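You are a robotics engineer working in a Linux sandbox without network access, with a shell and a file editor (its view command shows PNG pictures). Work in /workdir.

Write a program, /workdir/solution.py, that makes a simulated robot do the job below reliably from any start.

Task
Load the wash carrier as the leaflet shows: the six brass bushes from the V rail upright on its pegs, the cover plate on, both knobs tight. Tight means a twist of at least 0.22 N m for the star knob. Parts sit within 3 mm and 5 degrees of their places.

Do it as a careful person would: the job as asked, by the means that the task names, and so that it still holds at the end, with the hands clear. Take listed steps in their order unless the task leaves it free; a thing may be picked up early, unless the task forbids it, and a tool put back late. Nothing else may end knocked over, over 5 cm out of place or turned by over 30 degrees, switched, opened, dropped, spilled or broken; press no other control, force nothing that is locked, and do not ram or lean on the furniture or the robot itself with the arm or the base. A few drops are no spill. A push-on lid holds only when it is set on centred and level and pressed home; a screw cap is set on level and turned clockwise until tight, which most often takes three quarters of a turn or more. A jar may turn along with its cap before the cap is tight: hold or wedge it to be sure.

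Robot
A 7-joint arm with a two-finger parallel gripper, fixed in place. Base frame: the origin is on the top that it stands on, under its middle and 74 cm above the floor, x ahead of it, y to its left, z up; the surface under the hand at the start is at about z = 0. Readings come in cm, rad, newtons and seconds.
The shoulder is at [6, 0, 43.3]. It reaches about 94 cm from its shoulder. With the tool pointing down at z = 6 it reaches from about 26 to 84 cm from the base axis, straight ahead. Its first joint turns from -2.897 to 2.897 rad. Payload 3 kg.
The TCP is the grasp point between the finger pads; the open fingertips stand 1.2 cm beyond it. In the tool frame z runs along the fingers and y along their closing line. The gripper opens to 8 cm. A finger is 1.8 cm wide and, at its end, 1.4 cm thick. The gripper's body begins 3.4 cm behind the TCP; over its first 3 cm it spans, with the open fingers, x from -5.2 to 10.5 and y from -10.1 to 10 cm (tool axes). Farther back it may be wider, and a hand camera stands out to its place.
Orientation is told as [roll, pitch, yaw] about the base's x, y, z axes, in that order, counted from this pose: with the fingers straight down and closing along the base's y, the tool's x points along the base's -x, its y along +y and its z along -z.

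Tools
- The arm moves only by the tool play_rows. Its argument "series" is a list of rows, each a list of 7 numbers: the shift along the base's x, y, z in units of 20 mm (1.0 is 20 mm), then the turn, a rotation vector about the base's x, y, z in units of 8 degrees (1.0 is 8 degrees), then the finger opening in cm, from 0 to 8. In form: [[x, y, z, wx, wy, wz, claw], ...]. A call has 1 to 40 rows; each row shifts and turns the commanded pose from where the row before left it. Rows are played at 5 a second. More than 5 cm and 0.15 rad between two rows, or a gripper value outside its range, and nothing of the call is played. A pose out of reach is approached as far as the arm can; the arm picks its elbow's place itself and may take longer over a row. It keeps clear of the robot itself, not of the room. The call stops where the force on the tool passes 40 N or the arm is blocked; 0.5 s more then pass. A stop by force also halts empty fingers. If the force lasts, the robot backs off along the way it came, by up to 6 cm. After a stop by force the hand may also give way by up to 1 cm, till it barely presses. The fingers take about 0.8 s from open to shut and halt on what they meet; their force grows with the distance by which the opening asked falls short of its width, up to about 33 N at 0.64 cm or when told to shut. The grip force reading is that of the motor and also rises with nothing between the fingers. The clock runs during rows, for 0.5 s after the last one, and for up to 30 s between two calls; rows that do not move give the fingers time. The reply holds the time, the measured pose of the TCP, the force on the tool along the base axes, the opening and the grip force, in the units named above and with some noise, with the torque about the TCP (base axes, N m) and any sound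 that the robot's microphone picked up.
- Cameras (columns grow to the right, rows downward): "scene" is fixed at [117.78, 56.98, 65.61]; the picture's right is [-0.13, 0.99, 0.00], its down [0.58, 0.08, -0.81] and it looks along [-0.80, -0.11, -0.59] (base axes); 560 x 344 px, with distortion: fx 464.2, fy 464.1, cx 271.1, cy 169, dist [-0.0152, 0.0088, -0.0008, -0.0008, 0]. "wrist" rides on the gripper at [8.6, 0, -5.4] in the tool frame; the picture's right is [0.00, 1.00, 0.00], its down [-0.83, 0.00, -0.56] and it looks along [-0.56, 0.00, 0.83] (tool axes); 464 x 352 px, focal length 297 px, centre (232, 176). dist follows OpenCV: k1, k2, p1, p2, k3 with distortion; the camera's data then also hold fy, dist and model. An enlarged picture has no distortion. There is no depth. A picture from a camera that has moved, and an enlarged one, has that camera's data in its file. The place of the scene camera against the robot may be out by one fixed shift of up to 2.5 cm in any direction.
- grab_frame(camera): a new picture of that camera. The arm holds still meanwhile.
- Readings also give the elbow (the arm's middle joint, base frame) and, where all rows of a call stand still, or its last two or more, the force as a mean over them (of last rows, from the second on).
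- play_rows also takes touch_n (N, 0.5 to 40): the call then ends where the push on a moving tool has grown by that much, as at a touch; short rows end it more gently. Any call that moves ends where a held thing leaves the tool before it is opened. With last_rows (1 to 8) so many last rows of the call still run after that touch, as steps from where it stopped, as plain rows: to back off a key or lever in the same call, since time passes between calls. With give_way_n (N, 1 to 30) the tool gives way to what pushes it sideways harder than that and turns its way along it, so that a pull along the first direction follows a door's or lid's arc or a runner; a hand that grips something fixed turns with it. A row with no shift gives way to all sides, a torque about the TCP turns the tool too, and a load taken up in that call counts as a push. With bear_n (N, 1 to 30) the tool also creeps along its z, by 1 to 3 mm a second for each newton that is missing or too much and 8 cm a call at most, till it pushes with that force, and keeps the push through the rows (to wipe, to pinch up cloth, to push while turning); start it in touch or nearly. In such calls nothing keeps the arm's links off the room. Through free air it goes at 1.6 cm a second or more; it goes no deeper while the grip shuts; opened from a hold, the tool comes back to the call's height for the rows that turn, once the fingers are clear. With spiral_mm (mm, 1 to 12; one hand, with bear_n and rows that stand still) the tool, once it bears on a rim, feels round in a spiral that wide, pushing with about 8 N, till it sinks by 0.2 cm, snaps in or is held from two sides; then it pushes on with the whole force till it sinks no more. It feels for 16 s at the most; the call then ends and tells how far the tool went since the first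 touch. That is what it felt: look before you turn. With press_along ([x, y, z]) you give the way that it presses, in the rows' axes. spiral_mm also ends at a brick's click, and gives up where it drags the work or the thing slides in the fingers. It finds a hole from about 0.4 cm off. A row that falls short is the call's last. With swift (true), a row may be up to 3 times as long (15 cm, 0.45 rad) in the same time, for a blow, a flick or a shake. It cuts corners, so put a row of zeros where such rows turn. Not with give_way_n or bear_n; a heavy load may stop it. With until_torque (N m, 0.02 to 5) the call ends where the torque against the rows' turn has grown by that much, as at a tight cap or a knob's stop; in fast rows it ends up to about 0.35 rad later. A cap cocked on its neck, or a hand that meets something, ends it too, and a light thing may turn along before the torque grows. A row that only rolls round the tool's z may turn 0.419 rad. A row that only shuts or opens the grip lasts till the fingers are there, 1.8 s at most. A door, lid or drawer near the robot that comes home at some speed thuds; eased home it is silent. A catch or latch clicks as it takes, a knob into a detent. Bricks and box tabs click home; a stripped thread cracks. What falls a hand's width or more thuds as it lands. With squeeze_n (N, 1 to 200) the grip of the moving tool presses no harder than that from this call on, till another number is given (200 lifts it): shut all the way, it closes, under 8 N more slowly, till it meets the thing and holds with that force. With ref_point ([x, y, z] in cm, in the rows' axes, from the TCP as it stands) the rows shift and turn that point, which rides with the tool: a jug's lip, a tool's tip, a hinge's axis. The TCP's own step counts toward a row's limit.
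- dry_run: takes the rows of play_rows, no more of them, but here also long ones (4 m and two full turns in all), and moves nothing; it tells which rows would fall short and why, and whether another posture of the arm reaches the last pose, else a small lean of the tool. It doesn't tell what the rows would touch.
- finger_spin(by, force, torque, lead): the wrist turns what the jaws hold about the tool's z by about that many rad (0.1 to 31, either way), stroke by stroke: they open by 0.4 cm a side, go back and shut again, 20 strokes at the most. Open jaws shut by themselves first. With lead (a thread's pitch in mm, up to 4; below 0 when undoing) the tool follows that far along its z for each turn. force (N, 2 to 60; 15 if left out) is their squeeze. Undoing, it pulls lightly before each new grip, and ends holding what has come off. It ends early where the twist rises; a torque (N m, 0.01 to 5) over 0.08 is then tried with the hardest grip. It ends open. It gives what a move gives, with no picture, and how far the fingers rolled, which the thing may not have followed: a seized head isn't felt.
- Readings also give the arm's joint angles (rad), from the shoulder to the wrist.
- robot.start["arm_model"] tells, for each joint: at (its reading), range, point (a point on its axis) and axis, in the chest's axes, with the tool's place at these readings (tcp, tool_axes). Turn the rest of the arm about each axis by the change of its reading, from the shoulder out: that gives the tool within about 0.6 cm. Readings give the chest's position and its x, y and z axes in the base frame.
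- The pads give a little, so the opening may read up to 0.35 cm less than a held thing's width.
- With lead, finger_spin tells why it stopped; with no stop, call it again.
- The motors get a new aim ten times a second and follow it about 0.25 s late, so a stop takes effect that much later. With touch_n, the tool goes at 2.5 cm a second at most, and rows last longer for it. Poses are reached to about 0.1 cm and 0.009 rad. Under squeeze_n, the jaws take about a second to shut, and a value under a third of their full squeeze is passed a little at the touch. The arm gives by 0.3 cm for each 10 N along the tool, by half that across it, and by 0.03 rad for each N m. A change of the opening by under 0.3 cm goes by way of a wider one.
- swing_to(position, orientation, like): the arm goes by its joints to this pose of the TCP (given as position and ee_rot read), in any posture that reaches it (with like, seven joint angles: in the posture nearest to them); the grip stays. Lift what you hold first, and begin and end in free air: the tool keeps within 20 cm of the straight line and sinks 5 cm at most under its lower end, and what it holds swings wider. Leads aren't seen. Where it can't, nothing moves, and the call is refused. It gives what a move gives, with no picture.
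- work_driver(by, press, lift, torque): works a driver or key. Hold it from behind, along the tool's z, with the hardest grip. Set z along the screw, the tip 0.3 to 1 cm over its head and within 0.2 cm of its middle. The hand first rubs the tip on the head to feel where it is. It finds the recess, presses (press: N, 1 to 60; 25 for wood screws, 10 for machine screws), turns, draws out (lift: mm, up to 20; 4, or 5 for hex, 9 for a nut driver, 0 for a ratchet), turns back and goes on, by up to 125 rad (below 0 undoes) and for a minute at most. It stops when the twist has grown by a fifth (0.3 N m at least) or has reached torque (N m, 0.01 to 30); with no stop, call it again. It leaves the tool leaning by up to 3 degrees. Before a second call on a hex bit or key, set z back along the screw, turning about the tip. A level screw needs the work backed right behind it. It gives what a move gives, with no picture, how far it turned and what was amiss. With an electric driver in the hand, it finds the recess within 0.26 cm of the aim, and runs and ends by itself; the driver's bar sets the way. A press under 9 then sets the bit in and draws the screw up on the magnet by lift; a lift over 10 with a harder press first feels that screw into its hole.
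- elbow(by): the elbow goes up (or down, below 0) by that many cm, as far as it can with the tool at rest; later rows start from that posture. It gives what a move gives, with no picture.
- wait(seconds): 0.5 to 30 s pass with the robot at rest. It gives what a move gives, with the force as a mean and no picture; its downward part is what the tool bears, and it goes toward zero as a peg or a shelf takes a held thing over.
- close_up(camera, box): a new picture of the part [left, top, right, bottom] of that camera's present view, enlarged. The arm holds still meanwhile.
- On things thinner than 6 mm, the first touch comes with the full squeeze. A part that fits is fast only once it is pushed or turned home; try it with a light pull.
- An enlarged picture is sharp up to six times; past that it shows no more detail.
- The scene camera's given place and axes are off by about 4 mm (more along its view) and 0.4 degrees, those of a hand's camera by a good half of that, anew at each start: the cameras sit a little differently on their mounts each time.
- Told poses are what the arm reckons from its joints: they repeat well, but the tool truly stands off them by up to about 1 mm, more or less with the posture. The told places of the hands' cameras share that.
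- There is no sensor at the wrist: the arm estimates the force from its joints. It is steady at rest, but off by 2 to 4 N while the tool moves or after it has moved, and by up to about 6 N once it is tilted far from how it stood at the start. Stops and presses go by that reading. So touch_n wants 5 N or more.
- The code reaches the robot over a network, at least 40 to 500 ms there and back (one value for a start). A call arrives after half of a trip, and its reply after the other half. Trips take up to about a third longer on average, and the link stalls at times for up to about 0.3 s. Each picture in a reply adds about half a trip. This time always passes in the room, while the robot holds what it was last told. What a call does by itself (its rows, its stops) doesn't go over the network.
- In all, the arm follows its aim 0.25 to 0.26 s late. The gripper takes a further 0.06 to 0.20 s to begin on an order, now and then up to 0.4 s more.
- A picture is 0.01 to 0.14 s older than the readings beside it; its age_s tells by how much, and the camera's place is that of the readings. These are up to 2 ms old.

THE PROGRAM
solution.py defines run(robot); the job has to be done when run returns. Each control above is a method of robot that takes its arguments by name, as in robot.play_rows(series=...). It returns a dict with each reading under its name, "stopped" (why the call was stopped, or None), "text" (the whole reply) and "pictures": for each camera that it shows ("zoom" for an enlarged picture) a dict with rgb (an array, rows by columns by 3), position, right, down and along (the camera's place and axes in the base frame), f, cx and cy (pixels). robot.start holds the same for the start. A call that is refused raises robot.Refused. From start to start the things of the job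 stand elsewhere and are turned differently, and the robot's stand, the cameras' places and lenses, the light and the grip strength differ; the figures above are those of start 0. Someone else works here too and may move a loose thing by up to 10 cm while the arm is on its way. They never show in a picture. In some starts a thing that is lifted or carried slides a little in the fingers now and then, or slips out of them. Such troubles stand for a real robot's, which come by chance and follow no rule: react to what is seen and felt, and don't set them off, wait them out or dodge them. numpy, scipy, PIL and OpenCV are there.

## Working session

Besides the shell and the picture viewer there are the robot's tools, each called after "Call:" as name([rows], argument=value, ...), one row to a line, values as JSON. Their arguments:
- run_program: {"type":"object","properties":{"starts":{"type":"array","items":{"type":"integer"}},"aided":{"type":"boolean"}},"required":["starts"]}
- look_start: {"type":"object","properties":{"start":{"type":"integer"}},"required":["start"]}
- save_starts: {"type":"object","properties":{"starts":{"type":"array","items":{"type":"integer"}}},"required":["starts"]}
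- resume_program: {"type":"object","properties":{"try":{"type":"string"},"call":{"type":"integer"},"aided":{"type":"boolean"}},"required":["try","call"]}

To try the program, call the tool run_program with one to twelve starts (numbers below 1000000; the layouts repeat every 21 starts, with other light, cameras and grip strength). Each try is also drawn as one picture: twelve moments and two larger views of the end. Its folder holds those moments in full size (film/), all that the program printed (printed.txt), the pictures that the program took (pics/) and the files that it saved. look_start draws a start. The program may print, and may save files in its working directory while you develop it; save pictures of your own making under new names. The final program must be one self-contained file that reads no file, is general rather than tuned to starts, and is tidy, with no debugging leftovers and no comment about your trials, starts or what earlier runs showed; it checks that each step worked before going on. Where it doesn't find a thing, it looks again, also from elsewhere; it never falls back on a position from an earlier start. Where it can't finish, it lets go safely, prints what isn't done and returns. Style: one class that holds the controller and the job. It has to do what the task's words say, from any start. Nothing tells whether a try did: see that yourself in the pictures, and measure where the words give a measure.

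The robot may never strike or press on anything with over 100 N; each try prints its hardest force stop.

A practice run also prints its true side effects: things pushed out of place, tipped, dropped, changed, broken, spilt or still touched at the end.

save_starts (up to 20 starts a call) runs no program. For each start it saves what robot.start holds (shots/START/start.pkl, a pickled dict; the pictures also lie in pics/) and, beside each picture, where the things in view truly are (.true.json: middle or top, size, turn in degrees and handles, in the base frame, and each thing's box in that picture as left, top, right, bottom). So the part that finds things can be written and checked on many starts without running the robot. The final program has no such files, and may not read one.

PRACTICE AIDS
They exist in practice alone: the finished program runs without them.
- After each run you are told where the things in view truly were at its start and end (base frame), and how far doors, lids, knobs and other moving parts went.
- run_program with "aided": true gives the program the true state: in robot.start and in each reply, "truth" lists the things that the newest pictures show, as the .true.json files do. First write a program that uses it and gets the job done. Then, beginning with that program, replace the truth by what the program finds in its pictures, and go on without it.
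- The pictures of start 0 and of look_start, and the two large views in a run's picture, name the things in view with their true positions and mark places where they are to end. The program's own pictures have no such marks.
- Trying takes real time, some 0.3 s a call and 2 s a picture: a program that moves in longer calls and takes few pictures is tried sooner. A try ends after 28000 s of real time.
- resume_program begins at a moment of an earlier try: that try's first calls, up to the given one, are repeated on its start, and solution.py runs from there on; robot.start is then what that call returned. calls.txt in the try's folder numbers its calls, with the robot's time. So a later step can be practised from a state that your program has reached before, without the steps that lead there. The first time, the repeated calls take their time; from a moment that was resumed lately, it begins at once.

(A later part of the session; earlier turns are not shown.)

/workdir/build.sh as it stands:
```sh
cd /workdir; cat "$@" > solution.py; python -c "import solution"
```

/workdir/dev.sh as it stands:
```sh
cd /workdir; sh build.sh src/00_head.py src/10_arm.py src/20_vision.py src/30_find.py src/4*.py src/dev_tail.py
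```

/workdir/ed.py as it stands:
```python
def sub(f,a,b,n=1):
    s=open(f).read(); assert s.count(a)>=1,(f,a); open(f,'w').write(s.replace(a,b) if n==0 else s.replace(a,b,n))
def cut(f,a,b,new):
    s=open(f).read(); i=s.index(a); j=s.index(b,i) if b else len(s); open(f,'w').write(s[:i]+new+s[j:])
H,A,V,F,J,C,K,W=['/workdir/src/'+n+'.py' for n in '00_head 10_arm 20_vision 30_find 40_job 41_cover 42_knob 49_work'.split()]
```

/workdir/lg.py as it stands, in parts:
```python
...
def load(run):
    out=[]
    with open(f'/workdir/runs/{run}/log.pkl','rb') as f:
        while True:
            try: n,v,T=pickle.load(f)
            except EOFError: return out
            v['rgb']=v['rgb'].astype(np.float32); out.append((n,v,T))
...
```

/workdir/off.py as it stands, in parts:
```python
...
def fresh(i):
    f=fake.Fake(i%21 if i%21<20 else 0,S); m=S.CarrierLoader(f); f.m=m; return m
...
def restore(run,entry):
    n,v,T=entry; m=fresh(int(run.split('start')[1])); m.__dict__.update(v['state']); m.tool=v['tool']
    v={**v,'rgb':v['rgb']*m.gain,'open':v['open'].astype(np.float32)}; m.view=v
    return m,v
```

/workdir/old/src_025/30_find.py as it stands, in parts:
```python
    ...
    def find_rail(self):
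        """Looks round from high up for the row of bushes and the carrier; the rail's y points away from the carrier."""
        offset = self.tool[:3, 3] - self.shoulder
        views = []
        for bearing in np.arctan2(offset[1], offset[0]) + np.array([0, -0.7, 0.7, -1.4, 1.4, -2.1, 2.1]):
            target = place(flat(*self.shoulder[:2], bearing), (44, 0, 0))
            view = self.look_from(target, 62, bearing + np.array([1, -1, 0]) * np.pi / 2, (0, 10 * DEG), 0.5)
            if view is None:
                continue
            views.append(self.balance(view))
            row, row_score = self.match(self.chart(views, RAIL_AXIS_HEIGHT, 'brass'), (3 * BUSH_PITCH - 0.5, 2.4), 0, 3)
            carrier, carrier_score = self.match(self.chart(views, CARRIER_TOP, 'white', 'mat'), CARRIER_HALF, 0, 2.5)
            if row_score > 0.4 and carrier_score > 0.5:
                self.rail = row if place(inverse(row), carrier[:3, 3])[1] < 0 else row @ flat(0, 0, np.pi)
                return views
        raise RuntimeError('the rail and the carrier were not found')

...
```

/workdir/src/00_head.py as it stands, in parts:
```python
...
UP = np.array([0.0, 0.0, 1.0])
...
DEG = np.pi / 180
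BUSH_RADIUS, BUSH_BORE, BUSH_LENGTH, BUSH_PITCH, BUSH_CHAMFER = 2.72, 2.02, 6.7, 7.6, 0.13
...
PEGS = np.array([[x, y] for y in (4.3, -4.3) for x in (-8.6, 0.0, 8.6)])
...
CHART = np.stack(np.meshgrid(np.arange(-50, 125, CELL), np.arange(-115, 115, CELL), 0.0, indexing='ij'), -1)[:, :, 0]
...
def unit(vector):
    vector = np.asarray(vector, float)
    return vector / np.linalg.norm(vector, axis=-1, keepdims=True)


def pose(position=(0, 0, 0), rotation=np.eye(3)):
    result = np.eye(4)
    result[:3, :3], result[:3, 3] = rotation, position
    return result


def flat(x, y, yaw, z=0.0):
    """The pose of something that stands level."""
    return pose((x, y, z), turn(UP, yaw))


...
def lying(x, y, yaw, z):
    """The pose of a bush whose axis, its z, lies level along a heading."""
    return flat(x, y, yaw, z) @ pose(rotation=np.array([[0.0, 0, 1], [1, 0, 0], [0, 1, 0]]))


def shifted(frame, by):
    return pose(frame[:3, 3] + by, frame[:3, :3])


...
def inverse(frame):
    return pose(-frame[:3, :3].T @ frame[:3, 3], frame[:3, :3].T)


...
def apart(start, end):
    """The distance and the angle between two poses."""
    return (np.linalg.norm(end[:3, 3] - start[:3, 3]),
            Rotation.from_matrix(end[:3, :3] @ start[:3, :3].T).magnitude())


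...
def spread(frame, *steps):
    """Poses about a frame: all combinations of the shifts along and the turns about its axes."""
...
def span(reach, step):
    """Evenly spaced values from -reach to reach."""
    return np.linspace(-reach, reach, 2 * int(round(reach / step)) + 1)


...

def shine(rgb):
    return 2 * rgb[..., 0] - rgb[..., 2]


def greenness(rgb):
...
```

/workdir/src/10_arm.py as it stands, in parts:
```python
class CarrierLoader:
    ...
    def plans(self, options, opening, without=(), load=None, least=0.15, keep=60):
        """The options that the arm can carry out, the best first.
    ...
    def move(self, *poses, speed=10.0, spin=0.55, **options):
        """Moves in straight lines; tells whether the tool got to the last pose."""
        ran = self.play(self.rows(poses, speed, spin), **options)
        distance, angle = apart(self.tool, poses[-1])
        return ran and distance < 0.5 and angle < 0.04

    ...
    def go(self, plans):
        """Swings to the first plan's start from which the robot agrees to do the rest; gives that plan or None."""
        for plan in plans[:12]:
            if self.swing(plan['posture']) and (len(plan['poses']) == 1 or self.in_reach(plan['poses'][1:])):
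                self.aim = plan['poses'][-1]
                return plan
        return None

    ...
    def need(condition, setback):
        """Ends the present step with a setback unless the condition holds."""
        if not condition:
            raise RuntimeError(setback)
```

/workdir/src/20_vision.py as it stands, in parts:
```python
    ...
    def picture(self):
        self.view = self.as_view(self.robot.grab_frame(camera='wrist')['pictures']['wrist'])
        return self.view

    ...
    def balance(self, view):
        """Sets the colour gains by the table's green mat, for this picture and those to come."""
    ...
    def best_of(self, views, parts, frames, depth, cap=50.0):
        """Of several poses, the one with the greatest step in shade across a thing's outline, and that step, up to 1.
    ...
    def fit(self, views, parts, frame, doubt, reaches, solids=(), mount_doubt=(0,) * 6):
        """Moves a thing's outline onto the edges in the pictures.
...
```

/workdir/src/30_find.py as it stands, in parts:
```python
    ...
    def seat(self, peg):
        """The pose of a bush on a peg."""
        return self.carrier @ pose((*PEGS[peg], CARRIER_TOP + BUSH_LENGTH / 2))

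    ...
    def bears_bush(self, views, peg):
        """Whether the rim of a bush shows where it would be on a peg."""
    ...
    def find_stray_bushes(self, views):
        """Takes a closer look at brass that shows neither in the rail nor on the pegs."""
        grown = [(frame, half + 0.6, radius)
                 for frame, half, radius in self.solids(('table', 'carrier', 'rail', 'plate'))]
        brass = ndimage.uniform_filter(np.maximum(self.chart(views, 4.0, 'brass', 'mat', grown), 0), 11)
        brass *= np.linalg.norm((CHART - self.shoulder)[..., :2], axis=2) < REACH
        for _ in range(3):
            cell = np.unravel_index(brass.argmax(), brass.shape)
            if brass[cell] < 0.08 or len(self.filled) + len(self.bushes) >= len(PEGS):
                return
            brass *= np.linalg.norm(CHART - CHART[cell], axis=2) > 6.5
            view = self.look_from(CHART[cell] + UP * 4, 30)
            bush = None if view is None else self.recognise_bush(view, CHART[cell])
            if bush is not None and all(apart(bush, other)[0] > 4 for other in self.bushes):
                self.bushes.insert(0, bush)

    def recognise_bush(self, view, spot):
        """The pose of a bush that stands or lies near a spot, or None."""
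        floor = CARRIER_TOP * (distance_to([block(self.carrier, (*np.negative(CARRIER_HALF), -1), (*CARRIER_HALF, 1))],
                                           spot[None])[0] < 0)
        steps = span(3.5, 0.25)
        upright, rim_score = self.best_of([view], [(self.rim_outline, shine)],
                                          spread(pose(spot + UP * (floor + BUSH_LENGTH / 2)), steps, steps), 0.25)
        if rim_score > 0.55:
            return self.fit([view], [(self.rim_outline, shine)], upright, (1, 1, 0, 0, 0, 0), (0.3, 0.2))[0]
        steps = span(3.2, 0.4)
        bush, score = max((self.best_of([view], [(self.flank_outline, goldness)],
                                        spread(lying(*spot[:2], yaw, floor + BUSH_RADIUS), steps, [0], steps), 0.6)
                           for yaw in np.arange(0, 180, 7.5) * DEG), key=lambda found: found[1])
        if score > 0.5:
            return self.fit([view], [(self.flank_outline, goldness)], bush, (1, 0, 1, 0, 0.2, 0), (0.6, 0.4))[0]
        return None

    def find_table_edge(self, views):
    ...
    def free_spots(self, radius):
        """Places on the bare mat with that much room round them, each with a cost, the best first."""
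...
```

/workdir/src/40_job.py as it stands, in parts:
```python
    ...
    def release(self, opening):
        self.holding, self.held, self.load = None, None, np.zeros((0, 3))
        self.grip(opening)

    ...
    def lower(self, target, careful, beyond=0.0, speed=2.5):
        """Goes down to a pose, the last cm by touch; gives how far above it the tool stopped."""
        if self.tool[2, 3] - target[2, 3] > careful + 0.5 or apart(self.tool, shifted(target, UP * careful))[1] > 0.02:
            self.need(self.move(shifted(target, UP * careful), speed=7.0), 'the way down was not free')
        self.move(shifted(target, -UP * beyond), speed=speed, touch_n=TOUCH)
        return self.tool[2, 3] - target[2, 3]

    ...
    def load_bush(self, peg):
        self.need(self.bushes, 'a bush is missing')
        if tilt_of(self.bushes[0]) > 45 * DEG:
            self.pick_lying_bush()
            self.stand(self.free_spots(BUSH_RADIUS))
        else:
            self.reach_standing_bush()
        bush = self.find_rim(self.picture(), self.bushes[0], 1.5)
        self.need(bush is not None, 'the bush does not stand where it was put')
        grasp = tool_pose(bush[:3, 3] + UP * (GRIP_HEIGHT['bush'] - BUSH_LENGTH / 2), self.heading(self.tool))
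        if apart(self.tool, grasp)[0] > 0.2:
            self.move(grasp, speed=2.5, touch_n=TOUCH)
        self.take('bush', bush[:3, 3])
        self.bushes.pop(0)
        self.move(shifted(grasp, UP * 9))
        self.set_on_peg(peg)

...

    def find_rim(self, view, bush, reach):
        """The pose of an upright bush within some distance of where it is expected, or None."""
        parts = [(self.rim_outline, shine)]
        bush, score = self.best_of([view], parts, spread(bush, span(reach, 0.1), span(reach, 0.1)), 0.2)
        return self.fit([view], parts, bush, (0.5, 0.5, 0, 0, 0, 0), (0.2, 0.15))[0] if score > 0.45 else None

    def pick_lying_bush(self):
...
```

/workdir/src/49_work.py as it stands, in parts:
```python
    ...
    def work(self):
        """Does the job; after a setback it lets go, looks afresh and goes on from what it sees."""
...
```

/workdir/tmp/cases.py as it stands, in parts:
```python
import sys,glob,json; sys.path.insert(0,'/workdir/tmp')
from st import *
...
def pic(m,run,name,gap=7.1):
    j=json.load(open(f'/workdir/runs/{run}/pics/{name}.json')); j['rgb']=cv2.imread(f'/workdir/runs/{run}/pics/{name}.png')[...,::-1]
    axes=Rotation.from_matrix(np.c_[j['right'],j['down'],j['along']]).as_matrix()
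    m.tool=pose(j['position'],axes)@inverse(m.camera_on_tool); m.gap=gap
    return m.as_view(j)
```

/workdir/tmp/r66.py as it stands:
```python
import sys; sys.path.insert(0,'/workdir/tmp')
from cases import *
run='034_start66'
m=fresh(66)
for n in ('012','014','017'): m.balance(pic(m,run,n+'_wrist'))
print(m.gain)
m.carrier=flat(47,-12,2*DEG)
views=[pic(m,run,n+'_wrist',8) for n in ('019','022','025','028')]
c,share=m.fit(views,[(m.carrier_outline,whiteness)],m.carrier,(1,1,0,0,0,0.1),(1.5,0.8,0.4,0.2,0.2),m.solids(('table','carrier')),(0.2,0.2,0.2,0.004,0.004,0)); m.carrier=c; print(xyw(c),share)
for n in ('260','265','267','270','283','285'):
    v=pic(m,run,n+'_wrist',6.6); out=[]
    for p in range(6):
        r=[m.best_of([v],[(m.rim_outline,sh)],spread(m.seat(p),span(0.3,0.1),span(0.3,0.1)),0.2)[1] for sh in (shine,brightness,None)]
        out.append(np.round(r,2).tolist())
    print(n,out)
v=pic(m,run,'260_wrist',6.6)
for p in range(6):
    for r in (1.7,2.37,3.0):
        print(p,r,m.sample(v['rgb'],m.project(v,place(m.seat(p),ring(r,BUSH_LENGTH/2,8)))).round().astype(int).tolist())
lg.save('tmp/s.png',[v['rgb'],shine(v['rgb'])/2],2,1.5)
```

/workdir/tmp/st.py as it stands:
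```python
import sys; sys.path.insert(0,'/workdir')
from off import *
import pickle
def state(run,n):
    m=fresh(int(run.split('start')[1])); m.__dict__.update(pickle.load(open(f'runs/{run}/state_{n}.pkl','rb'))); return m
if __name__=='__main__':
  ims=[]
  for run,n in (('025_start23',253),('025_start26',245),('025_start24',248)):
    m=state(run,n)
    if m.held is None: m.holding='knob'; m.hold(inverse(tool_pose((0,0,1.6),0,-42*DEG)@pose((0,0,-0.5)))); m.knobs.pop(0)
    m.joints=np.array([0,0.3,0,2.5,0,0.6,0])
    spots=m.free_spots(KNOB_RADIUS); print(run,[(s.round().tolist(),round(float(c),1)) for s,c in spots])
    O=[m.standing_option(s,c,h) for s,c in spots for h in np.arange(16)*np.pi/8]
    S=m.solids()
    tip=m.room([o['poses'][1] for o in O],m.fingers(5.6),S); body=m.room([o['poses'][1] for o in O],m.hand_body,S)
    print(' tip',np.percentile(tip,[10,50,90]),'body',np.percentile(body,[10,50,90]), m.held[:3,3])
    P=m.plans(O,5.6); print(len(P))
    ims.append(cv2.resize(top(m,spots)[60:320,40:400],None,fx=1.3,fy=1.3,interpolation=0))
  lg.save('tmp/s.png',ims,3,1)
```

```bash
cd /workdir; python - <<'E'
from ed import *
sub(H,"""def shine(rgb):
    return 2 * rgb[..., 0] - rgb[..., 2]
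""","""def shine(rgb):
    \"\"\"High on polished brass, also where it glares white.\"\"\"
    return rgb[..., 1] + np.maximum(rgb[..., 0] - rgb[..., 2], 0)
""")
sub(J,"""        parts = [(self.rim_outline, shine)]
        bush, score = self.best_of([view], parts, spread(bush, span(reach, 0.1), span(reach, 0.1)), 0.2)
        return self.fit([view], parts, bush, (0.5, 0.5, 0, 0, 0, 0), (0.2, 0.15))[0] if score > 0.45 else None
""","""        parts = [(self.rim_outline, shine), (self.rim_outline, None)]
        steps = span(reach, max(0.1, reach / 15))
        bush, score = self.best_of([view], parts, spread(bush, steps, steps), 0.2)
        return self.fit([view], parts[:1], bush, (0.5, 0.5, 0, 0, 0, 0), (0.25, 0.15))[0] if score > least else None
""")
sub(J,"def find_rim(self, view, bush, reach):","def find_rim(self, view, bush, reach, least=0.4):")
sub(J,"find_rim(self.picture(), self.bushes[0], 1.5)\n        self.need(bush is not None, 'the bush does","find_rim(self.picture(), self.bushes[0], 1.5, 0.55)\n        self.need(bush is not None, 'the bush does")
sub(J,"find_rim(self.picture(), self.bushes[0], 1.5)\n        self.need(bush is not None, 'the standing","find_rim(self.picture(), self.bushes[0], 1.5, 0.55)\n        self.need(bush is not None, 'the standing")
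sub(J,"self.need(self.move(shifted(target, UP * careful), speed=7.0), 'the way down was not free')","self.need(self.move(shifted(target, UP * careful), speed=7.0, touch_n=20), 'the way down was not free')")
sub(F,"""            bush = None if view is None else self.recognise_bush(view, CHART[cell])
            if bush is not None and all(apart(bush, other)[0] > 4 for other in self.bushes):
                self.bushes.insert(0, bush)
""","""            if view is None:
                continue
            self.filled = [peg for peg in range(len(PEGS)) if peg in self.filled or self.bears_bush([view], peg)]
            bush, known = self.recognise_bush(view, CHART[cell]), self.bushes + [self.seat(peg) for peg in self.filled]
            if bush is not None and all(apart(bush, other)[0] > 4 for other in known):
                self.bushes.insert(0, bush)
""")
sub(F,"Takes a closer look at brass that shows neither in the rail nor on the pegs.","Takes a closer look at brass that is known neither from the rail nor from the pegs.")
sub(F,"""        steps = span(3.5, 0.25)
        upright, rim_score = self.best_of([view], [(self.rim_outline, shine)],
                                          spread(pose(spot + UP * (floor + BUSH_LENGTH / 2)), steps, steps), 0.25)
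        if rim_score > 0.55:
            return self.fit([view], [(self.rim_outline, shine)], upright, (1, 1, 0, 0, 0, 0), (0.3, 0.2))[0]
""","""        upright = self.find_rim(view, pose(spot + UP * (floor + BUSH_LENGTH / 2)), 3.5, 0.6)
        if upright is not None:
            return upright
""")
E
sh dev.sh; cat dev_main.py; cat >> tmp/r66.py <<'E'
print()
for n in ('260','265','267','270','283','285'):
    v=pic(m,run,n+'_wrist',6.6)
    print(n,[m.best_of([v],[(m.rim_outline,shine),(m.rim_outline,None)],spread(m.seat(p),span(0.3,0.1),span(0.3,0.1)),0.2)[1].round(2) for p in range(6)])
v=pic(m,run,'279_wrist',8); 
eye=m.eye(v); d=eye[:3,2]; spot=eye[:3,3]-d*(eye[2,3]-4)/d[2]; spot[2]=0; print(spot)
for dx in (-4,0,4):
  for dy in (-4,0,4):
    s=spot+(dx,dy,0); print(m.recognise_bush(v,s) is not None, m.best_of([v],[(m.rim_outline,shine),(m.rim_outline,None)],spread(pose(s+UP*3.35),span(3.5,0.23),span(3.5,0.23)),0.2)[1].round(2))
E
python tmp/r66.py | tail -17; cat tmp/dev_drop.py; ls runs | grep -i "02[0-4]" | tr '\n' ' '; grep -l recognise_bush runs/*/log.txt
```

```text
m.work()

260 [np.float64(0.95), np.float64(0.96), np.float64(0.84), np.float64(0.84), np.float64(0.91), np.float64(0.87)]
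265 [np.float64(0.79), np.float64(0.83), np.float64(0.76), np.float64(0.85), np.float64(0.8), np.float64(0.74)]
267 [np.float64(0.9), np.float64(0.86), np.float64(0.84), np.float64(0.97), np.float64(0.93), np.float64(0.91)]
270 [np.float64(0.92), np.float64(0.91), np.float64(0.88), np.float64(0.61), np.float64(0.86), np.float64(0.8)]
283 [np.float64(0.97), np.float64(0.88), np.float64(0.84), np.float64(0.7), np.float64(0.89), np.float64(0.77)]
285 [np.float64(0.74), np.float64(0.94), np.float64(0.8), np.float64(0.77), np.float64(0.95), np.float64(0.85)]
[ 6.4  27.83  0.  ]
False 0.45
False 0.47
False 0.48
False 0.18
False 0.2
False 0.21
False 0.28
False 0.28
True 0.27
CAR = {0: [42.3, 37.1], 1: [23.4, -43.7], 2: [47.4, -12.6], 3: [47.0, -12.0], 4: [25.8, -42.7], 5: [33.9, -39.7], 6: [55.1, -12.3], 7: [48.1, -3.4], 8: [21.2, -49.1], 9: [27.3, -41.2], 10: [49.3, -10.4], 11: [29.3, -40.0], 12: [51.1, -15.1], 13: [29.1, -39.4], 14: [52.7, -3.0], 15: [55.0, -1.1], 16: [44.5, -5.5], 17: [33.9, -40.0], 18: [46.7, -11.5], 19: [44.9, -1.8]}

m.survey()
layout = min(CAR, key=lambda i: np.linalg.norm(CAR[i] - m.carrier[:2, 3]))
CASES = {0: ('bush', 'take', (1,), 3), 1: ('bush', 'take', (1,), 6), 2: ('bush', 'take', (2,), 3), 3: ('bush', 'take', (2,), 7),
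         4: ('bush', 'held', (1,), 0), 5: ('bush', 'held', (2,), 0), 6: ('knob', 'take', (1, 2), 3), 7: ('knob', 'take', (1, 2), 5),
         8: ('knob', 'take', (1, 2), 7), 9: ('knob', 'take', (1, 2), 10), 11: ('bush', 'take', (3,), 4), 12: ('knob', 'take', (1, 2, 3, 4), 6)}
thing, when, counts, height = CASES[layout]
print('case', layout, CASES[layout])
count = [0]
def slip():
    count[0] += 1
    if count[0] in counts:
        if height: m.move(shifted(m.tool, UP * height), speed=6.0)
        m.robot.play_rows(series=[[0] * 6 + [min(8, m.gap + 1.0)]] + [[0, 0, 0.5, 0, 0, 0, min(8, m.gap + 1.0)]] * 3)
        m.note(m.robot.play_rows(series=[[0] * 6 + [0]]))
take, held, step = m.take, m.measure_held, m.next_step
def take2(name, *a, **k):
    take(name, *a, **k)
    if name == thing and when == 'take': slip()
def held2():
    if m.holding == thing and when == 'held': slip()
    held()
def step2():
    if thing == 'bush':
        if len(m.filled) >= 3: m.tight = True
        else: step()
    elif len(m.knobs_on) == 2 or (m.knobs_on and count[0] > max(counts)): m.tight = True
    else: m.put_knob_on(1 - (0 not in m.knobs_on))
m.take, m.measure_held, m.next_step = take2, held2, step2
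m.parking_tries = {}
m.work()
020_start1 021_start1 022_start1 023_start1 024_start1 runs/025_start21/log.txt
runs/025_start28/log.txt
runs/030_start2/log.txt
runs/030_start3/log.txt
runs/030_start4/log.txt
```

```bash
cd /workdir; grep -n -A2 "recognise_bush" runs/030_start[234]/log.txt runs/025_start2[18]/log.txt | cut -c1-170 | head -40; cat > tmp/glove.py <<'E'
import sys; sys.path.insert(0,'/workdir/tmp')
from cases import *
import glob,os
def lie(m,view,spot,floor=0):
    steps = span(3.2, 0.4)
    bush, score = max((m.best_of([view], [(m.flank_outline, goldness)],spread(lying(*spot[:2], yaw, floor + BUSH_RADIUS), steps, [0], steps), 0.6) for yaw in np.arange(0, 180, 7.5) * DEG), key=lambda found: found[1])
    b,share=m.fit([view], [(m.flank_outline, goldness)], bush, (1, 0, 1, 0, 0.2, 0), (0.6, 0.4))
    return round(float(score),2),round(float(share),2),b[:3,3]
run='034_start66'
m=fresh(66)
for n in ('012','014','017'): m.balance(pic(m,run,n+'_wrist'))
v=pic(m,run,'279_wrist',8)
for dx in (-4,0,4,8):
  for dy in (-4,0,4,8): print(lie(m,v,np.array([6.4+dx,27.8+dy,0])))
for run in ('030_start2','030_start3','030_start4','030_start0','030_start1','030_start5','030_start11'):
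    for e in lg.load(run):
        if 'stray' in e[0]:
            m,v=restore(run,e); eye=m.eye(v); d=eye[:3,:3]@unit((0,-0.12,1)); spot=eye[:3,3]+30*d; spot[2]=0
            T=[(t['centre'],t['tilt']) for t in e[2] if 'bush' in t['name'] and np.linalg.norm(t['centre'][:2]-spot[:2])<5]
            print(run,e[0],T,'rim',m.best_of([v],[(m.rim_outline,shine),(m.rim_outline,None)],spread(pose(spot+UP*3.35),span(3.5,0.23),span(3.5,0.23)),0.2)[1].round(2),lie(m,v,spot))
E
python tmp/glove.py
```

```text
runs/030_start2/log.txt:111:    best recognise_bush 1.00
runs/030_start2/log.txt:112:    fit recognise_bush 0.91 [ 76.47 -18.55   3.35] 0.00 by [ 0.22 -0.05  0.  ]
runs/030_start2/log.txt-113-== 55 load_bush (0,)
runs/030_start2/log.txt-114-56 124s play_ grip<open_to  p [76.58, -14.4, 25.15] r [ 0.11 27.5  90.01] f [1.0, -0.8, 0.4] gap 7.56 0.0 
--
runs/030_start3/log.txt:114:    best recognise_bush 1.00
runs/030_start3/log.txt:115:    fit recognise_bush 0.89 [ 67.51 -17.91   3.35] 0.00 by [0.01 0.09 0.  ]
runs/030_start3/log.txt-116-== 55 load_bush (0,)
runs/030_start3/log.txt-117-56 140s play_ grip<open_to  p [70.66, -14.92, 25.11] r [ 0.11 27.33 45.09] f [-0.7, 1.1, 1.6] gap 7.5 0.1 
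--
runs/030_start4/log.txt:100:    best recognise_bush 1.00
runs/030_start4/log.txt:101:    fit recognise_bush 0.99 [ 33.84 -61.81   3.35] 0.00 by [0.09 0.19 0.  ]
runs/030_start4/log.txt-102-== 48 load_bush (0,)
runs/030_start4/log.txt-103-49 123s play_ grip<open_to  p [39.06, -62.05, 25.17] r [-0.23 27.39 -0.11] f [1.6, 0.2, -1.4] gap 7.49 0.1 
--
runs/025_start21/log.txt:288:    best recognise_bush 0.94
runs/025_start21/log.txt:289:    fit recognise_bush 0.65 [44.39 33.39  4.75] 0.00 by [-0.11 -0.11  0.  ]
runs/025_start21/log.txt-290-    plans look_from 24 24 0.1s cost 0.1 room 18.6 [ 0.95  0.25 -0.02  2.22 -0.31  1.09 -0.44]
runs/025_start21/log.txt-291-214 430s swing look_from<find_stray_bushes  p [37.54, 34.63, 25.18] r [-0.17 27.1  90.01] f [2.5, 2.7, -0.3] gap 5.99 0.0 
runs/025_start21/log.txt:292:    best recognise_bush 0.93
runs/025_start21/log.txt:293:    fit recognise_bush 0.61 [37.13 28.99  4.75] 0.00 by [-0.12 -0.01  0.  ]
runs/025_start21/log.txt-294-    plans look_from 12 10 0.1s cost 0.3 room 14.0 [ 1.79 -0.08  0.06  1.97 -0.22  1.67 -0.48]
runs/025_start21/log.txt-295-216 433s swing look_from<survey  p [-1.6, 44.04, 49.2] r [ -0.29  27.27 134.87] f [2.3, 2.1, -1.4] gap 5.99 0.1 
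--
runs/025_start21/log.txt:302:    best recognise_bush 0.16
runs/025_start21/log.txt:303:    fit recognise_bush 0.19 [-22.25  28.2    2.72] -119.40 by [-0.15  0.24  0.  ]
runs/025_start21/log.txt-304-    plans look_from 24 0 0.0s
runs/025_start21/log.txt-305-    plans look_from 24 0 0.0s
--
runs/025_start21/log.txt:316:    best recognise_bush 0.16
runs/025_start21/log.txt:317:    fit recognise_bush 0.21 [-22.23  28.11   2.72] -118.84 by [-0.13  0.15  0.  ]
runs/025_start21/log.txt-318-    plans look_from 24 0 0.0s
runs/025_start21/log.txt-319-    plans look_from 24 0 0.0s
--
runs/025_start21/log.txt:330:    best recognise_bush 0.16
runs/025_start21/log.txt:331:    fit recognise_bush 0.19 [-22.24  28.2    2.72] -119.58 by [-0.14  0.24  0.  ]
runs/025_start21/log.txt-332-    plans look_from 24 0 0.0s
runs/025_start21/log.txt-333-    plans look_from 24 0 0.0s
--
runs/025_start21/log.txt:344:    best recognise_bush 0.16
(0.42, 0.23, array([ 3.75, 26.43,  2.72]))
(0.45, 0.41, array([ 3.46, 31.19,  2.72]))
(0.46, 0.41, array([ 3.46, 31.19,  2.72]))
(0.34, 0.29, array([ 4.14, 32.02,  2.72]))
(0.42, 0.24, array([ 3.73, 26.43,  2.72]))
(0.43, 0.44, array([ 3.57, 28.49,  2.72]))
(0.47, 0.41, array([ 3.46, 31.2 ,  2.72]))
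(0.47, 0.21, array([ 7.37, 33.76,  2.72]))
(0.45, 0.36, array([11.88, 26.68,  2.72]))
(0.46, 0.21, array([13.75, 27.19,  2.72]))
(0.55, 0.26, array([13.87, 32.37,  2.72]))
(0.45, 0.34, array([12.68, 32.98,  2.72]))
(0.47, 0.21, array([13.75, 27.19,  2.72]))
(0.46, 0.37, array([11.9 , 26.67,  2.72]))
(0.54, 0.24, array([14.16, 31.44,  2.72]))
(0.43, 0.34, array([12.68, 32.98,  2.72]))
030_start2 55 look_from<find_stray_bushes [([76.5, -18.6, 3.4], 0)] rim 1.0 (0.51, 0.09, array([ 76.83, -17.82,   2.72]))
030_start3 55 look_from<find_stray_bushes [([67.5, -18.0, 3.4], 0)] rim 1.0 (0.7, 0.31, array([ 68.47, -17.66,   2.72]))
030_start4 48 look_from<find_stray_bushes [([34.0, -61.8, 3.4], 0)] rim 1.0 (0.5, 0.16, array([ 34.84, -61.66,   2.72]))
```

```bash
cd /workdir; python - <<'E'
from ed import *
sub(F,"""        if score > 0.5:
            return self.fit([view], [(self.flank_outline, goldness)], bush, (1, 0, 1, 0, 0.2, 0), (0.6, 0.4))[0]
        return None
""","""        bush, share = self.fit([view], [(self.flank_outline, goldness)], bush, (1, 0, 1, 0, 0.2, 0), (0.6, 0.4))
        return bush if score + share > 1.0 else None
""")
E
cat > dev_main.py <<'E'
CAR = {0: [42.3, 37.1], 1: [23.4, -43.7], 2: [47.4, -12.6], 3: [47.0, -12.0], 4: [25.8, -42.7], 5: [33.9, -39.7], 6: [55.1, -12.3], 7: [48.1, -3.4], 8: [21.2, -49.1], 9: [27.3, -41.2], 10: [49.3, -10.4], 11: [29.3, -40.0], 12: [51.1, -15.1], 13: [29.1, -39.4], 14: [52.7, -3.0], 15: [55.0, -1.1], 16: [44.5, -5.5], 17: [33.9, -40.0], 18: [46.7, -11.5], 19: [44.9, -1.8]}
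survey, layout = m.survey, []
def survey2():
    survey()
    if not layout:
        layout.append(min(CAR, key=lambda i: np.linalg.norm(CAR[i] - m.carrier[:2, 3])))
        print('layout', layout)
m.survey = survey2
pick, step, count = m.pick_lying_bush, m.next_step, [0]
def pick2():
    pick()
    count[0] += 1
    if layout[0] in (0, 1, 6) and count[0] == 1:
        O = []
        for spot, cost in m.free_spots(5.0):
            for h in np.arange(8) * np.pi / 4:
                w = m.tool @ m.held
                g = flat(*spot, h, BUSH_RADIUS + 0.25) @ pose(rotation=w[:3, :3]) @ inverse(m.held)
                O.append({'cost': cost, 'poses': [shifted(g, UP * 9), g]})
        p = m.go(m.plans(O, 8.0, ('table',)))
        m.move(p['poses'][1], speed=4.0)
        m.release(8.0); m.move(p['poses'][0])
        raise RuntimeError('scenario: laid down')
def step2():
    if layout[0] in (0, 1, 6) and len(m.filled) >= 2: m.tight = True
    else: step()
m.pick_lying_bush, m.next_step = pick2, step2
m.work()
E
sh dev.sh
```

```text
(no output)
```

Call:
run_program(starts=[66,68,70,0,1,6], aided=true)

```text
start 66: the program ran to its end; ended at 1168 s after 392 calls; force stops 0; side effects: none; picture: runs/035_start66/film.png
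truly, at the start (base frame, cm): wash carrier middle [47.0, -12.0, 5.2], turned 2.0 degrees; brass bush middle [29.0, 5.0, 5.9], turned 90.0 degrees; brass bush middle [36.6, 5.0, 5.9], turned 90.0 degrees; brass bush middle [44.2, 5.0, 5.9], turned 90.0 degrees; brass bush middle [51.8, 5.0, 5.9], turned 90.0 degrees; brass bush middle [59.4, 5.0, 5.9], turned 90.0 degrees; brass bush middle [67.0, 5.0, 5.9], turned 90.0 degrees; blue cover plate middle [87.9, -15.8, 2.2], turned -178.0 degrees; star knob middle [21.7, -15.2, 1.1], turned 77.0 degrees; star knob middle [22.6, -9.2, 1.1], turned -5.0 degrees
truly, at the end (base frame, cm): wash carrier middle [47.0, -12.0, 5.2], turned 2.0 degrees; brass bush middle [55.8, -15.9, 4.8], turned 47.0 degrees; brass bush middle [47.2, -16.2, 4.8], turned 47.0 degrees; brass bush middle [38.6, -16.5, 4.8], turned 92.0 degrees; brass bush middle [55.5, -7.4, 4.8], turned 138.0 degrees; brass bush middle [46.9, -7.7, 4.8], turned 47.0 degrees; brass bush middle [38.2, -8.1, 4.8], turned 92.0 degrees; blue cover plate middle [47.1, -12.1, 10.3], turned 2.0 degrees; star knob middle [60.8, -11.5, 9.8], turned 59.0 degrees; star knob middle [33.2, -12.5, 9.8], turned -81.0 degrees
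layout [3]
Done: the bushes stand on their pegs, the cover is on and both knobs are tight.

start 68: the program ran to its end; ended at 1078 s after 368 calls; force stops 0; side effects: none; picture: runs/035_start68/film.png
truly, at the start (base frame, cm): wash carrier middle [33.9, -39.7, 5.2], turned 136.0 degrees; brass bush middle [31.1, -9.9, 5.9], turned 45.0 degrees; brass bush middle [36.5, -15.3, 5.9], turned 45.0 degrees; brass bush middle [41.9, -20.6, 5.9], turned 45.0 degrees; brass bush middle [47.2, -26.0, 5.9], turned 45.0 degrees; brass bush middle [52.6, -31.4, 5.9], turned 45.0 degrees; brass bush middle [58.0, -36.8, 5.9], turned 45.0 degrees; blue cover plate middle [59.6, -63.7, 2.2], turned 123.0 degrees; star knob middle [24.6, -2.1, 1.1], turned 13.0 degrees; star knob middle [15.4, -16.5, 1.1], turned 79.0 degrees; leaflet middle [58.8, -7.1, 13.3], turned -47.0 degrees
truly, at the end (base frame, cm): wash carrier middle [33.9, -39.7, 5.2], turned 136.0 degrees; brass bush middle [37.2, -48.7, 4.8], turned 2.0 degrees; brass bush middle [30.9, -42.8, 4.8], turned 1.0 degrees; brass bush middle [24.7, -36.9, 4.8], turned 46.0 degrees; brass bush middle [43.0, -42.6, 4.8], turned 92.0 degrees; brass bush middle [36.9, -36.6, 4.8], turned 91.0 degrees; brass bush middle [30.6, -30.8, 4.8], turned 1.0 degrees; blue cover plate middle [33.9, -39.8, 10.3], turned -43.0 degrees; star knob middle [23.9, -30.2, 9.8], turned -106.0 degrees; star knob middle [43.9, -49.3, 9.8], turned 70.0 degrees; leaflet middle [58.8, -7.1, 13.3], turned -47.0 degrees
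layout [17]
Done: the bushes stand on their pegs, the cover is on and both knobs are tight.

start 70: the program ran to its end; ended at 1092 s after 421 calls; force stops 0; side effects: none; picture: runs/035_start70/film.png
truly, at the start (base frame, cm): wash carrier middle [48.1, -3.4, 5.2], turned 1.0 degrees; brass bush middle [29.0, 15.0, 5.9], turned 90.0 degrees; brass bush middle [36.6, 15.0, 5.9], turned 90.0 degrees; brass bush middle [44.2, 15.0, 5.9], turned 90.0 degrees; brass bush middle [51.8, 15.0, 5.9], turned 90.0 degrees; brass bush middle [59.4, 15.0, 5.9], turned 90.0 degrees; brass bush middle [67.0, 15.0, 5.9], turned 90.0 degrees; blue cover plate middle [91.2, 5.4, 2.2], turned -128.0 degrees; star knob middle [25.8, 5.1, 1.1], turned 165.0 degrees; star knob middle [27.5, -6.4, 1.1], turned 154.0 degrees; leaflet middle [49.7, 35.7, 13.3], turned -11.0 degrees; work gloves middle [6.2, 39.1, 1.3], turned 8.0 degrees
truly, at the end (base frame, cm): wash carrier middle [48.0, -3.4, 5.2], turned 1.0 degrees; brass bush middle [56.8, -7.5, 4.8], turned -134.0 degrees; brass bush middle [48.2, -7.7, 4.8], turned -134.0 degrees; brass bush middle [39.6, -7.8, 4.8], turned -88.0 degrees; brass bush middle [56.6, 1.1, 4.8], turned -43.0 degrees; brass bush middle [48.0, 0.9, 4.8], turned -134.0 degrees; brass bush middle [39.4, 0.8, 4.8], turned -89.0 degrees; blue cover plate middle [48.1, -3.4, 10.3], turned 1.0 degrees; star knob middle [61.8, -3.2, 9.8], turned 180.0 degrees; star knob middle [34.2, -3.7, 9.8], turned -100.0 degrees; leaflet middle [49.7, 35.7, 13.3], turned -11.0 degrees
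layout [7]
Done: the bushes stand on their pegs, the cover is on and both knobs are tight.

start 0: the program ran to its end; ended at 210 s after 96 calls; force stops 0; side effects: none; picture: runs/035_start0/film.png
truly, at the start (base frame, cm): wash carrier middle [42.3, 37.1, 5.2], turned 31.0 degrees; brass bush middle [9.9, 31.1, 5.9], turned 135.0 degrees; brass bush middle [15.3, 36.5, 5.9], turned 135.0 degrees; brass bush middle [20.6, 41.9, 5.9], turned 135.0 degrees; brass bush middle [26.0, 47.2, 5.9], turned 135.0 degrees; brass bush middle [31.4, 52.6, 5.9], turned 135.0 degrees; brass bush middle [36.8, 58.0, 5.9], turned 135.0 degrees; blue cover plate middle [55.2, 67.1, 2.2], turned 129.0 degrees; star knob middle [27.8, 18.0, 1.1], turned 103.0 degrees; star knob middle [21.0, 23.1, 1.1], turned 85.0 degrees; leaflet middle [6.6, 54.9, 13.3], turned 45.0 degrees
truly, at the end (base frame, cm): wash carrier middle [42.3, 37.1, 5.2], turned 31.0 degrees; brass bush middle [20.6, 41.9, 5.9], turned 135.0 degrees; brass bush middle [26.0, 47.2, 5.9], turned 135.0 degrees; brass bush middle [40.1, 40.7, 4.8], turned 166.0 degrees; brass bush middle [32.8, 36.2, 4.8], turned -149.0 degrees; blue cover plate middle [55.2, 67.1, 2.2], turned 129.0 degrees; star knob middle [27.8, 18.0, 1.1], turned 103.0 degrees; star knob middle [21.0, 23.1, 1.1], turned 85.0 degrees; leaflet middle [6.6, 54.9, 13.3], turned 45.0 degrees
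layout [0]
Setback: scenario: laid down.
Done: the bushes stand on their pegs, the cover is on and both knobs are tight.

start 1: the program ran to its end; ended at 231 s after 104 calls; force stops 0; side effects: none; picture: runs/035_start1/film.png
truly, at the start (base frame, cm): wash carrier middle [23.4, -43.7, 5.2], turned -48.0 degrees; brass bush middle [24.0, -17.0, 5.9], turned 45.0 degrees; brass bush middle [29.4, -22.3, 5.9], turned 45.0 degrees; brass bush middle [34.8, -27.7, 5.9], turned 45.0 degrees; brass bush middle [40.2, -33.1, 5.9], turned 45.0 degrees; brass bush middle [45.5, -38.5, 5.9], turned 45.0 degrees; brass bush middle [50.9, -43.8, 5.9], turned 45.0 degrees; blue cover plate middle [49.0, -66.7, 2.2], turned -53.0 degrees; star knob middle [27.2, -11.6, 1.1], turned 55.0 degrees; star knob middle [9.6, -21.7, 1.1], turned -121.0 degrees
truly, at the end (base frame, cm): wash carrier middle [23.3, -43.8, 5.2], turned -48.0 degrees; brass bush middle [24.0, -17.0, 5.9], turned 45.0 degrees; brass bush middle [29.4, -22.3, 5.9], turned 45.0 degrees; brass bush middle [34.8, -27.7, 5.9], turned 45.0 degrees; brass bush middle [40.2, -33.1, 5.9], turned 45.0 degrees; brass bush middle [26.5, -41.0, 4.8], turned 177.0 degrees; brass bush middle [20.7, -34.6, 4.8], turned 155.0 degrees; blue cover plate middle [49.0, -66.7, 2.2], turned -53.0 degrees; star knob middle [27.2, -11.6, 1.1], turned 55.0 degrees; star knob middle [9.6, -21.7, 1.1], turned -121.0 degrees; leaflet middle [53.0, -15.6, 13.3], turned -39.0 degrees
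layout [1]
Setback: scenario: laid down.
Done: the bushes stand on their pegs, the cover is on and both knobs are tight.

start 6: the program ran to its end; ended at 230 s after 97 calls; force stops 0; side effects: none; picture: runs/035_start6/film.png
truly, at the start (base frame, cm): wash carrier middle [55.1, -12.3, 5.2], turned -16.0 degrees; brass bush middle [29.0, 5.0, 5.9], turned 90.0 degrees; brass bush middle [36.6, 5.0, 5.9], turned 90.0 degrees; brass bush middle [44.2, 5.0, 5.9], turned 90.0 degrees; brass bush middle [51.8, 5.0, 5.9], turned 90.0 degrees; brass bush middle [59.4, 5.0, 5.9], turned 90.0 degrees; brass bush middle [67.0, 5.0, 5.9], turned 90.0 degrees; blue cover plate middle [90.0, -7.5, 2.2], turned 1.0 degrees; star knob middle [32.7, -13.6, 1.1], turned -165.0 degrees; star knob middle [29.6, 14.9, 1.1], turned 111.0 degrees
truly, at the end (base frame, cm): wash carrier middle [55.1, -12.3, 5.2], turned -16.0 degrees; brass bush middle [29.0, 5.0, 5.9], turned 90.0 degrees; brass bush middle [56.3, -8.2, 4.8], turned 119.0 degrees; brass bush middle [48.1, -5.7, 4.8], turned 79.0 degrees; blue cover plate middle [90.0, -7.5, 2.2], turned 1.0 degrees; star knob middle [32.7, -13.6, 1.1], turned -165.0 degrees; leaflet middle [50.7, 31.1, 13.3], turned 1.0 degrees
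layout [6]
Setback: scenario: laid down.
Done: the bushes stand on their pegs, the cover is on and both knobs are tight.
```

```bash
cd /workdir; grep -h -A1 "fit recognise_bush" runs/035_*/log.txt | cut -c1-120; python - <<'E'
import glob,collections,numpy as np
D=collections.defaultdict(list)
for f in glob.glob('/workdir/runs/03[35]_*/log.txt')+glob.glob('/workdir/runs/029_*/log.txt'):
    last=''
    for l in open(f):
        w=l.split()
        if w and w[0].isdigit() and len(w)>3: last=w[3]
        if len(w)>2 and w[0] in('best','fit'):
            D[w[0],w[1]].append((float(w[2]),f.split('/')[-2],last))
for k in sorted(D):
    a=sorted(D[k]); print(k,len(a),'median',a[len(a)//2][0],[(x[0],x[1][-7:],x[2][:14]) for x in a[:5]])
E
grep -c REFUSED runs/035_*/log.txt; grep -h "SETBACK" runs/035_*/log.txt
```

```text
    fit recognise_bush 0.66 [34.55 70.62  2.72] -133.44 by [-0.02  0.19  0.  ]
== 40 load_bush (0,)
--
    fit recognise_bush 0.68 [ -1.41 -20.93   2.72] 179.66 by [-0.01  0.17  0.  ]
== 41 load_bush (0,)
--
    fit recognise_bush 0.53 [ 21.53 -16.42   2.72] -132.65 by [0.1  0.14 0.  ]
== 42 load_bush (0,)
('best', 'find_leaflet') 89 median 0.96 [(0.65, 'start53', 'look_from<surv'), (0.65, 'start53', 'look_from<surv'), (0.76, 'start22', 'look_from<surv'), (0.76, 'start53', 'look_from<surv'), (0.76, '_start6', 'look_from<cali')]
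('best', 'find_rim') 923 median 0.93 [(-0.04, 'start60', 'look_from<surv'), (-0.03, 'start39', 'look_from<surv'), (-0.03, 'start45', 'look_from<cali'), (-0.03, 'start45', 'look_from<surv'), (-0.03, 'start60', 'look_from<cali')]
('best', 'find_table_edge') 60 median 0.78 [(0.49, 'start57', 'look_from<cali'), (0.49, 'start57', 'look_from<surv'), (0.49, 'start70', 'look_from<cali'), (0.49, 'start70', 'look_from<surv'), (0.5, 'start56', 'look_from<cali')]
('best', 'fit_rail') 73 median 0.76 [(0.66, 'start22', 'look_from<surv'), (0.67, 'start66', 'look_from<surv'), (0.68, 'start34', 'look_from<cali'), (0.68, 'start34', 'look_from<surv'), (0.68, 'start40', 'look_from<surv')]
('best', 'look_at_knob') 529 median 0.98 [(0.89, 'start56', 'look_at_knob<l'), (0.89, 'start56', 'look_at_knob<l'), (0.9, 'start56', 'look_at_knob<l'), (0.9, 'start56', 'look_at_knob<l'), (0.91, 'start39', 'look_at_knob<l')]
('best', 'pick_lying_bush') 171 median 0.76 [(0.62, 'start36', 'pick_lying_bus'), (0.66, 'start36', 'pick_lying_bus'), (0.67, 'start56', 'pick_lying_bus'), (0.68, 'start40', 'pick_lying_bus'), (0.69, 'start36', 'pick_lying_bus')]
('fit', 'calibrate') 30 median 1.0 [(0.97, 'start22', 'look_from<cali'), (0.97, 'start40', 'look_from<cali'), (0.97, 'start70', 'look_from<cali'), (1.0, 'start21', 'look_from<cali'), (1.0, 'start23', 'look_from<cali')]
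('fit', 'find_leaflet') 89 median 0.79 [(0.37, 'start29', 'look_from<surv'), (0.41, 'start22', 'look_from<surv'), (0.41, 'start40', 'look_from<surv'), (0.43, 'start40', 'look_from<cali'), (0.49, 'start40', 'look_from<surv')]
('fit', 'find_rim') 541 median 0.76 [(0.42, 'start39', 'set_on_peg<loa'), (0.46, 'start70', 'look_from<chec'), (0.48, 'start31', 'look_from<chec'), (0.49, 'start31', 'look_from<chec'), (0.49, 'start66', 'look_from<chec')]
('fit', 'fit_carrier') 278 median 0.97 [(0.0, 'start54', 'set_on_peg<loa'), (0.36, 'start40', 'look_from<surv'), (0.46, 'start36', 'look_from<surv'), (0.48, 'start36', 'look_from<surv'), (0.48, 'start36', 'look_from<surv')]
('fit', 'fit_cover') 304 median 0.97 [(0.07, 'start53', 'look_from<surv'), (0.07, 'start53', 'reach_cover<dr'), (0.1, 'start33', 'look_from<surv'), (0.1, 'start58', 'look_from<surv'), (0.26, 'start33', 'look_from<surv')]
('fit', 'fit_rail') 73 median 0.46 [(0.27, 'start70', 'look_from<surv'), (0.32, 'start55', 'look_from<cali'), (0.33, 'start23', 'look_from<surv'), (0.33, 'start56', 'look_from<surv'), (0.36, 'start33', 'look_from<surv')]
('fit', 'look_at_knob') 529 median 0.96 [(0.89, 'start25', 'look_at_knob<l'), (0.89, 'start34', 'look_at_knob<l'), (0.89, 'start34', 'look_at_knob<l'), (0.9, 'start34', 'look_at_knob<l'), (0.9, 'start34', 'look_at_knob<l')]
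('fit', 'measure_held') 481 median 0.84 [(0.39, 'start35', 'lower<set_down'), (0.43, 'start59', 'lower<set_down'), (0.51, 'start70', 'lower<set_down'), (0.59, 'start58', 'set_on_peg<loa'), (0.65, 'start34', 'stand<load_bus')]
('fit', 'pick_lying_bush') 171 median 0.74 [(0.51, '_start6', 'pick_lying_bus'), (0.56, 'start55', 'pick_lying_bus'), (0.59, 'start29', 'pick_lying_bus'), (0.59, 'start35', 'pick_lying_bus'), (0.6, 'start29', 'pick_lying_bus')]
('fit', 'recognise_bush') 3 median 0.66 [(0.53, '_start6', 'look_from<find'), (0.66, '_start0', 'look_from<find'), (0.68, '_start1', 'look_from<find')]
('fit', 'recognise_knob') 365 median 0.78 [(0.13, 'start21', 'look_from<loca'), (0.15, 'start66', 'look_from<loca'), (0.16, 'start40', 'look_from<loca'), (0.16, 'start55', 'look_from<loca'), (0.17, 'start66', 'look_from<loca')]
runs/035_start0/log.txt:0
runs/035_start1/log.txt:3
runs/035_start6/log.txt:0
runs/035_start66/log.txt:0
runs/035_start68/log.txt:0
runs/035_start70/log.txt:3
```

```bash
cd /workdir; grep -n "swing_to\|dry_run" runs/034_start68/calls.txt | wc -l; python - <<'E'
L=[l.split() for l in open('/workdir/runs/034_start68/calls.txt')]
s=''
for l in L[:330]:
    s+={'play_rows':'p','grab_frame':'G','swing_to':'S','dry_run':'d','close_up':'C','wait':'w','finger_spin':'F'}.get(l[3],'?')+('!' if len(l)>4 else '')
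print(s)
E
head -30 runs/034_start68/calls.txt | tail -5; ls runs/034_start68/pics | grep png | tr '\n' ' '
```

```text
137
ppGpGpGSGSGSGSGSGSGSdGppppSSdGppppGpppSSdGppppGpSSdGppppSSdGppppGpppdpdGppppGpSdGppppSSdGppppGpppdpdGppppGpSdGppppSSdGppppGpppdpdGppppGpSdGppppSSdGppppGppdpddddddddddddpdpdpdGpppppppSGSGSGpSdGppGpppSSdGppppGpSdGppppSSdGppppGpppdpSdGppppGSGSGpSdGpppppGppGppSGSGCpSdpCpppSdCppppSdCSSGCSdpCpppSSdCpppppSdCSSdCppFppSSdCppFppSSdCSdCppF
26 66.2 s play_rows
27 82.1 s swing_to
28 85.8 s swing_to
29 86.1 s dry_run
30 86.5 s grab_frame
000_scene.png 000_wrist.png 003_wrist.png 006_wrist.png 008_wrist.png 011_wrist.png 013_wrist.png 016_wrist.png 018_wrist.png 021_wrist.png 024_wrist.png 028_wrist.png 038_wrist.png 045_wrist.png 053_wrist.png 060_wrist.png 066_wrist.png 077_wrist.png 083_wrist.png 092_wrist.png 098_wrist.png 102_wrist.png 112_wrist.png 117_wrist.png 127_wrist.png 132_wrist.png 137_wrist.png 146_wrist.png 152_wrist.png 161_wrist.png 166_wrist.png 170_wrist.png 179_wrist.png 185_wrist.png 225_wrist.png 235_wrist.png 237_wrist.png 239_wrist.png 243_wrist.png 246_wrist.png 254_wrist.png 259_wrist.png 264_wrist.png 272_wrist.png 278_wrist.png 287_wrist.png 293_wrist.png 295_wrist.png 297_wrist.png 302_wrist.png 308_wrist.png 311_wrist.png 316_wrist.png 318_wrist.png 319_zoom.png 324_zoom.png 331_zoom.png 338_zoom.png 341_wrist.png 342_zoom.png 347_zoom.png 354_zoom.png 362_zoom.png 367_zoom.png 377_zoom.png 387_zoom.png 390_zoom.png 399_zoom.png 409_zoom.png 412_zoom.png 420_zoom.png 429_zoom.png 433_zoom.png 441_zoom.png 450_zoom.png 458_zoom.png 466_zoom.png 470_zoom.png 478_zoom.png 482_zoom.png 490_zoom.png 492_wrist.png 
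```

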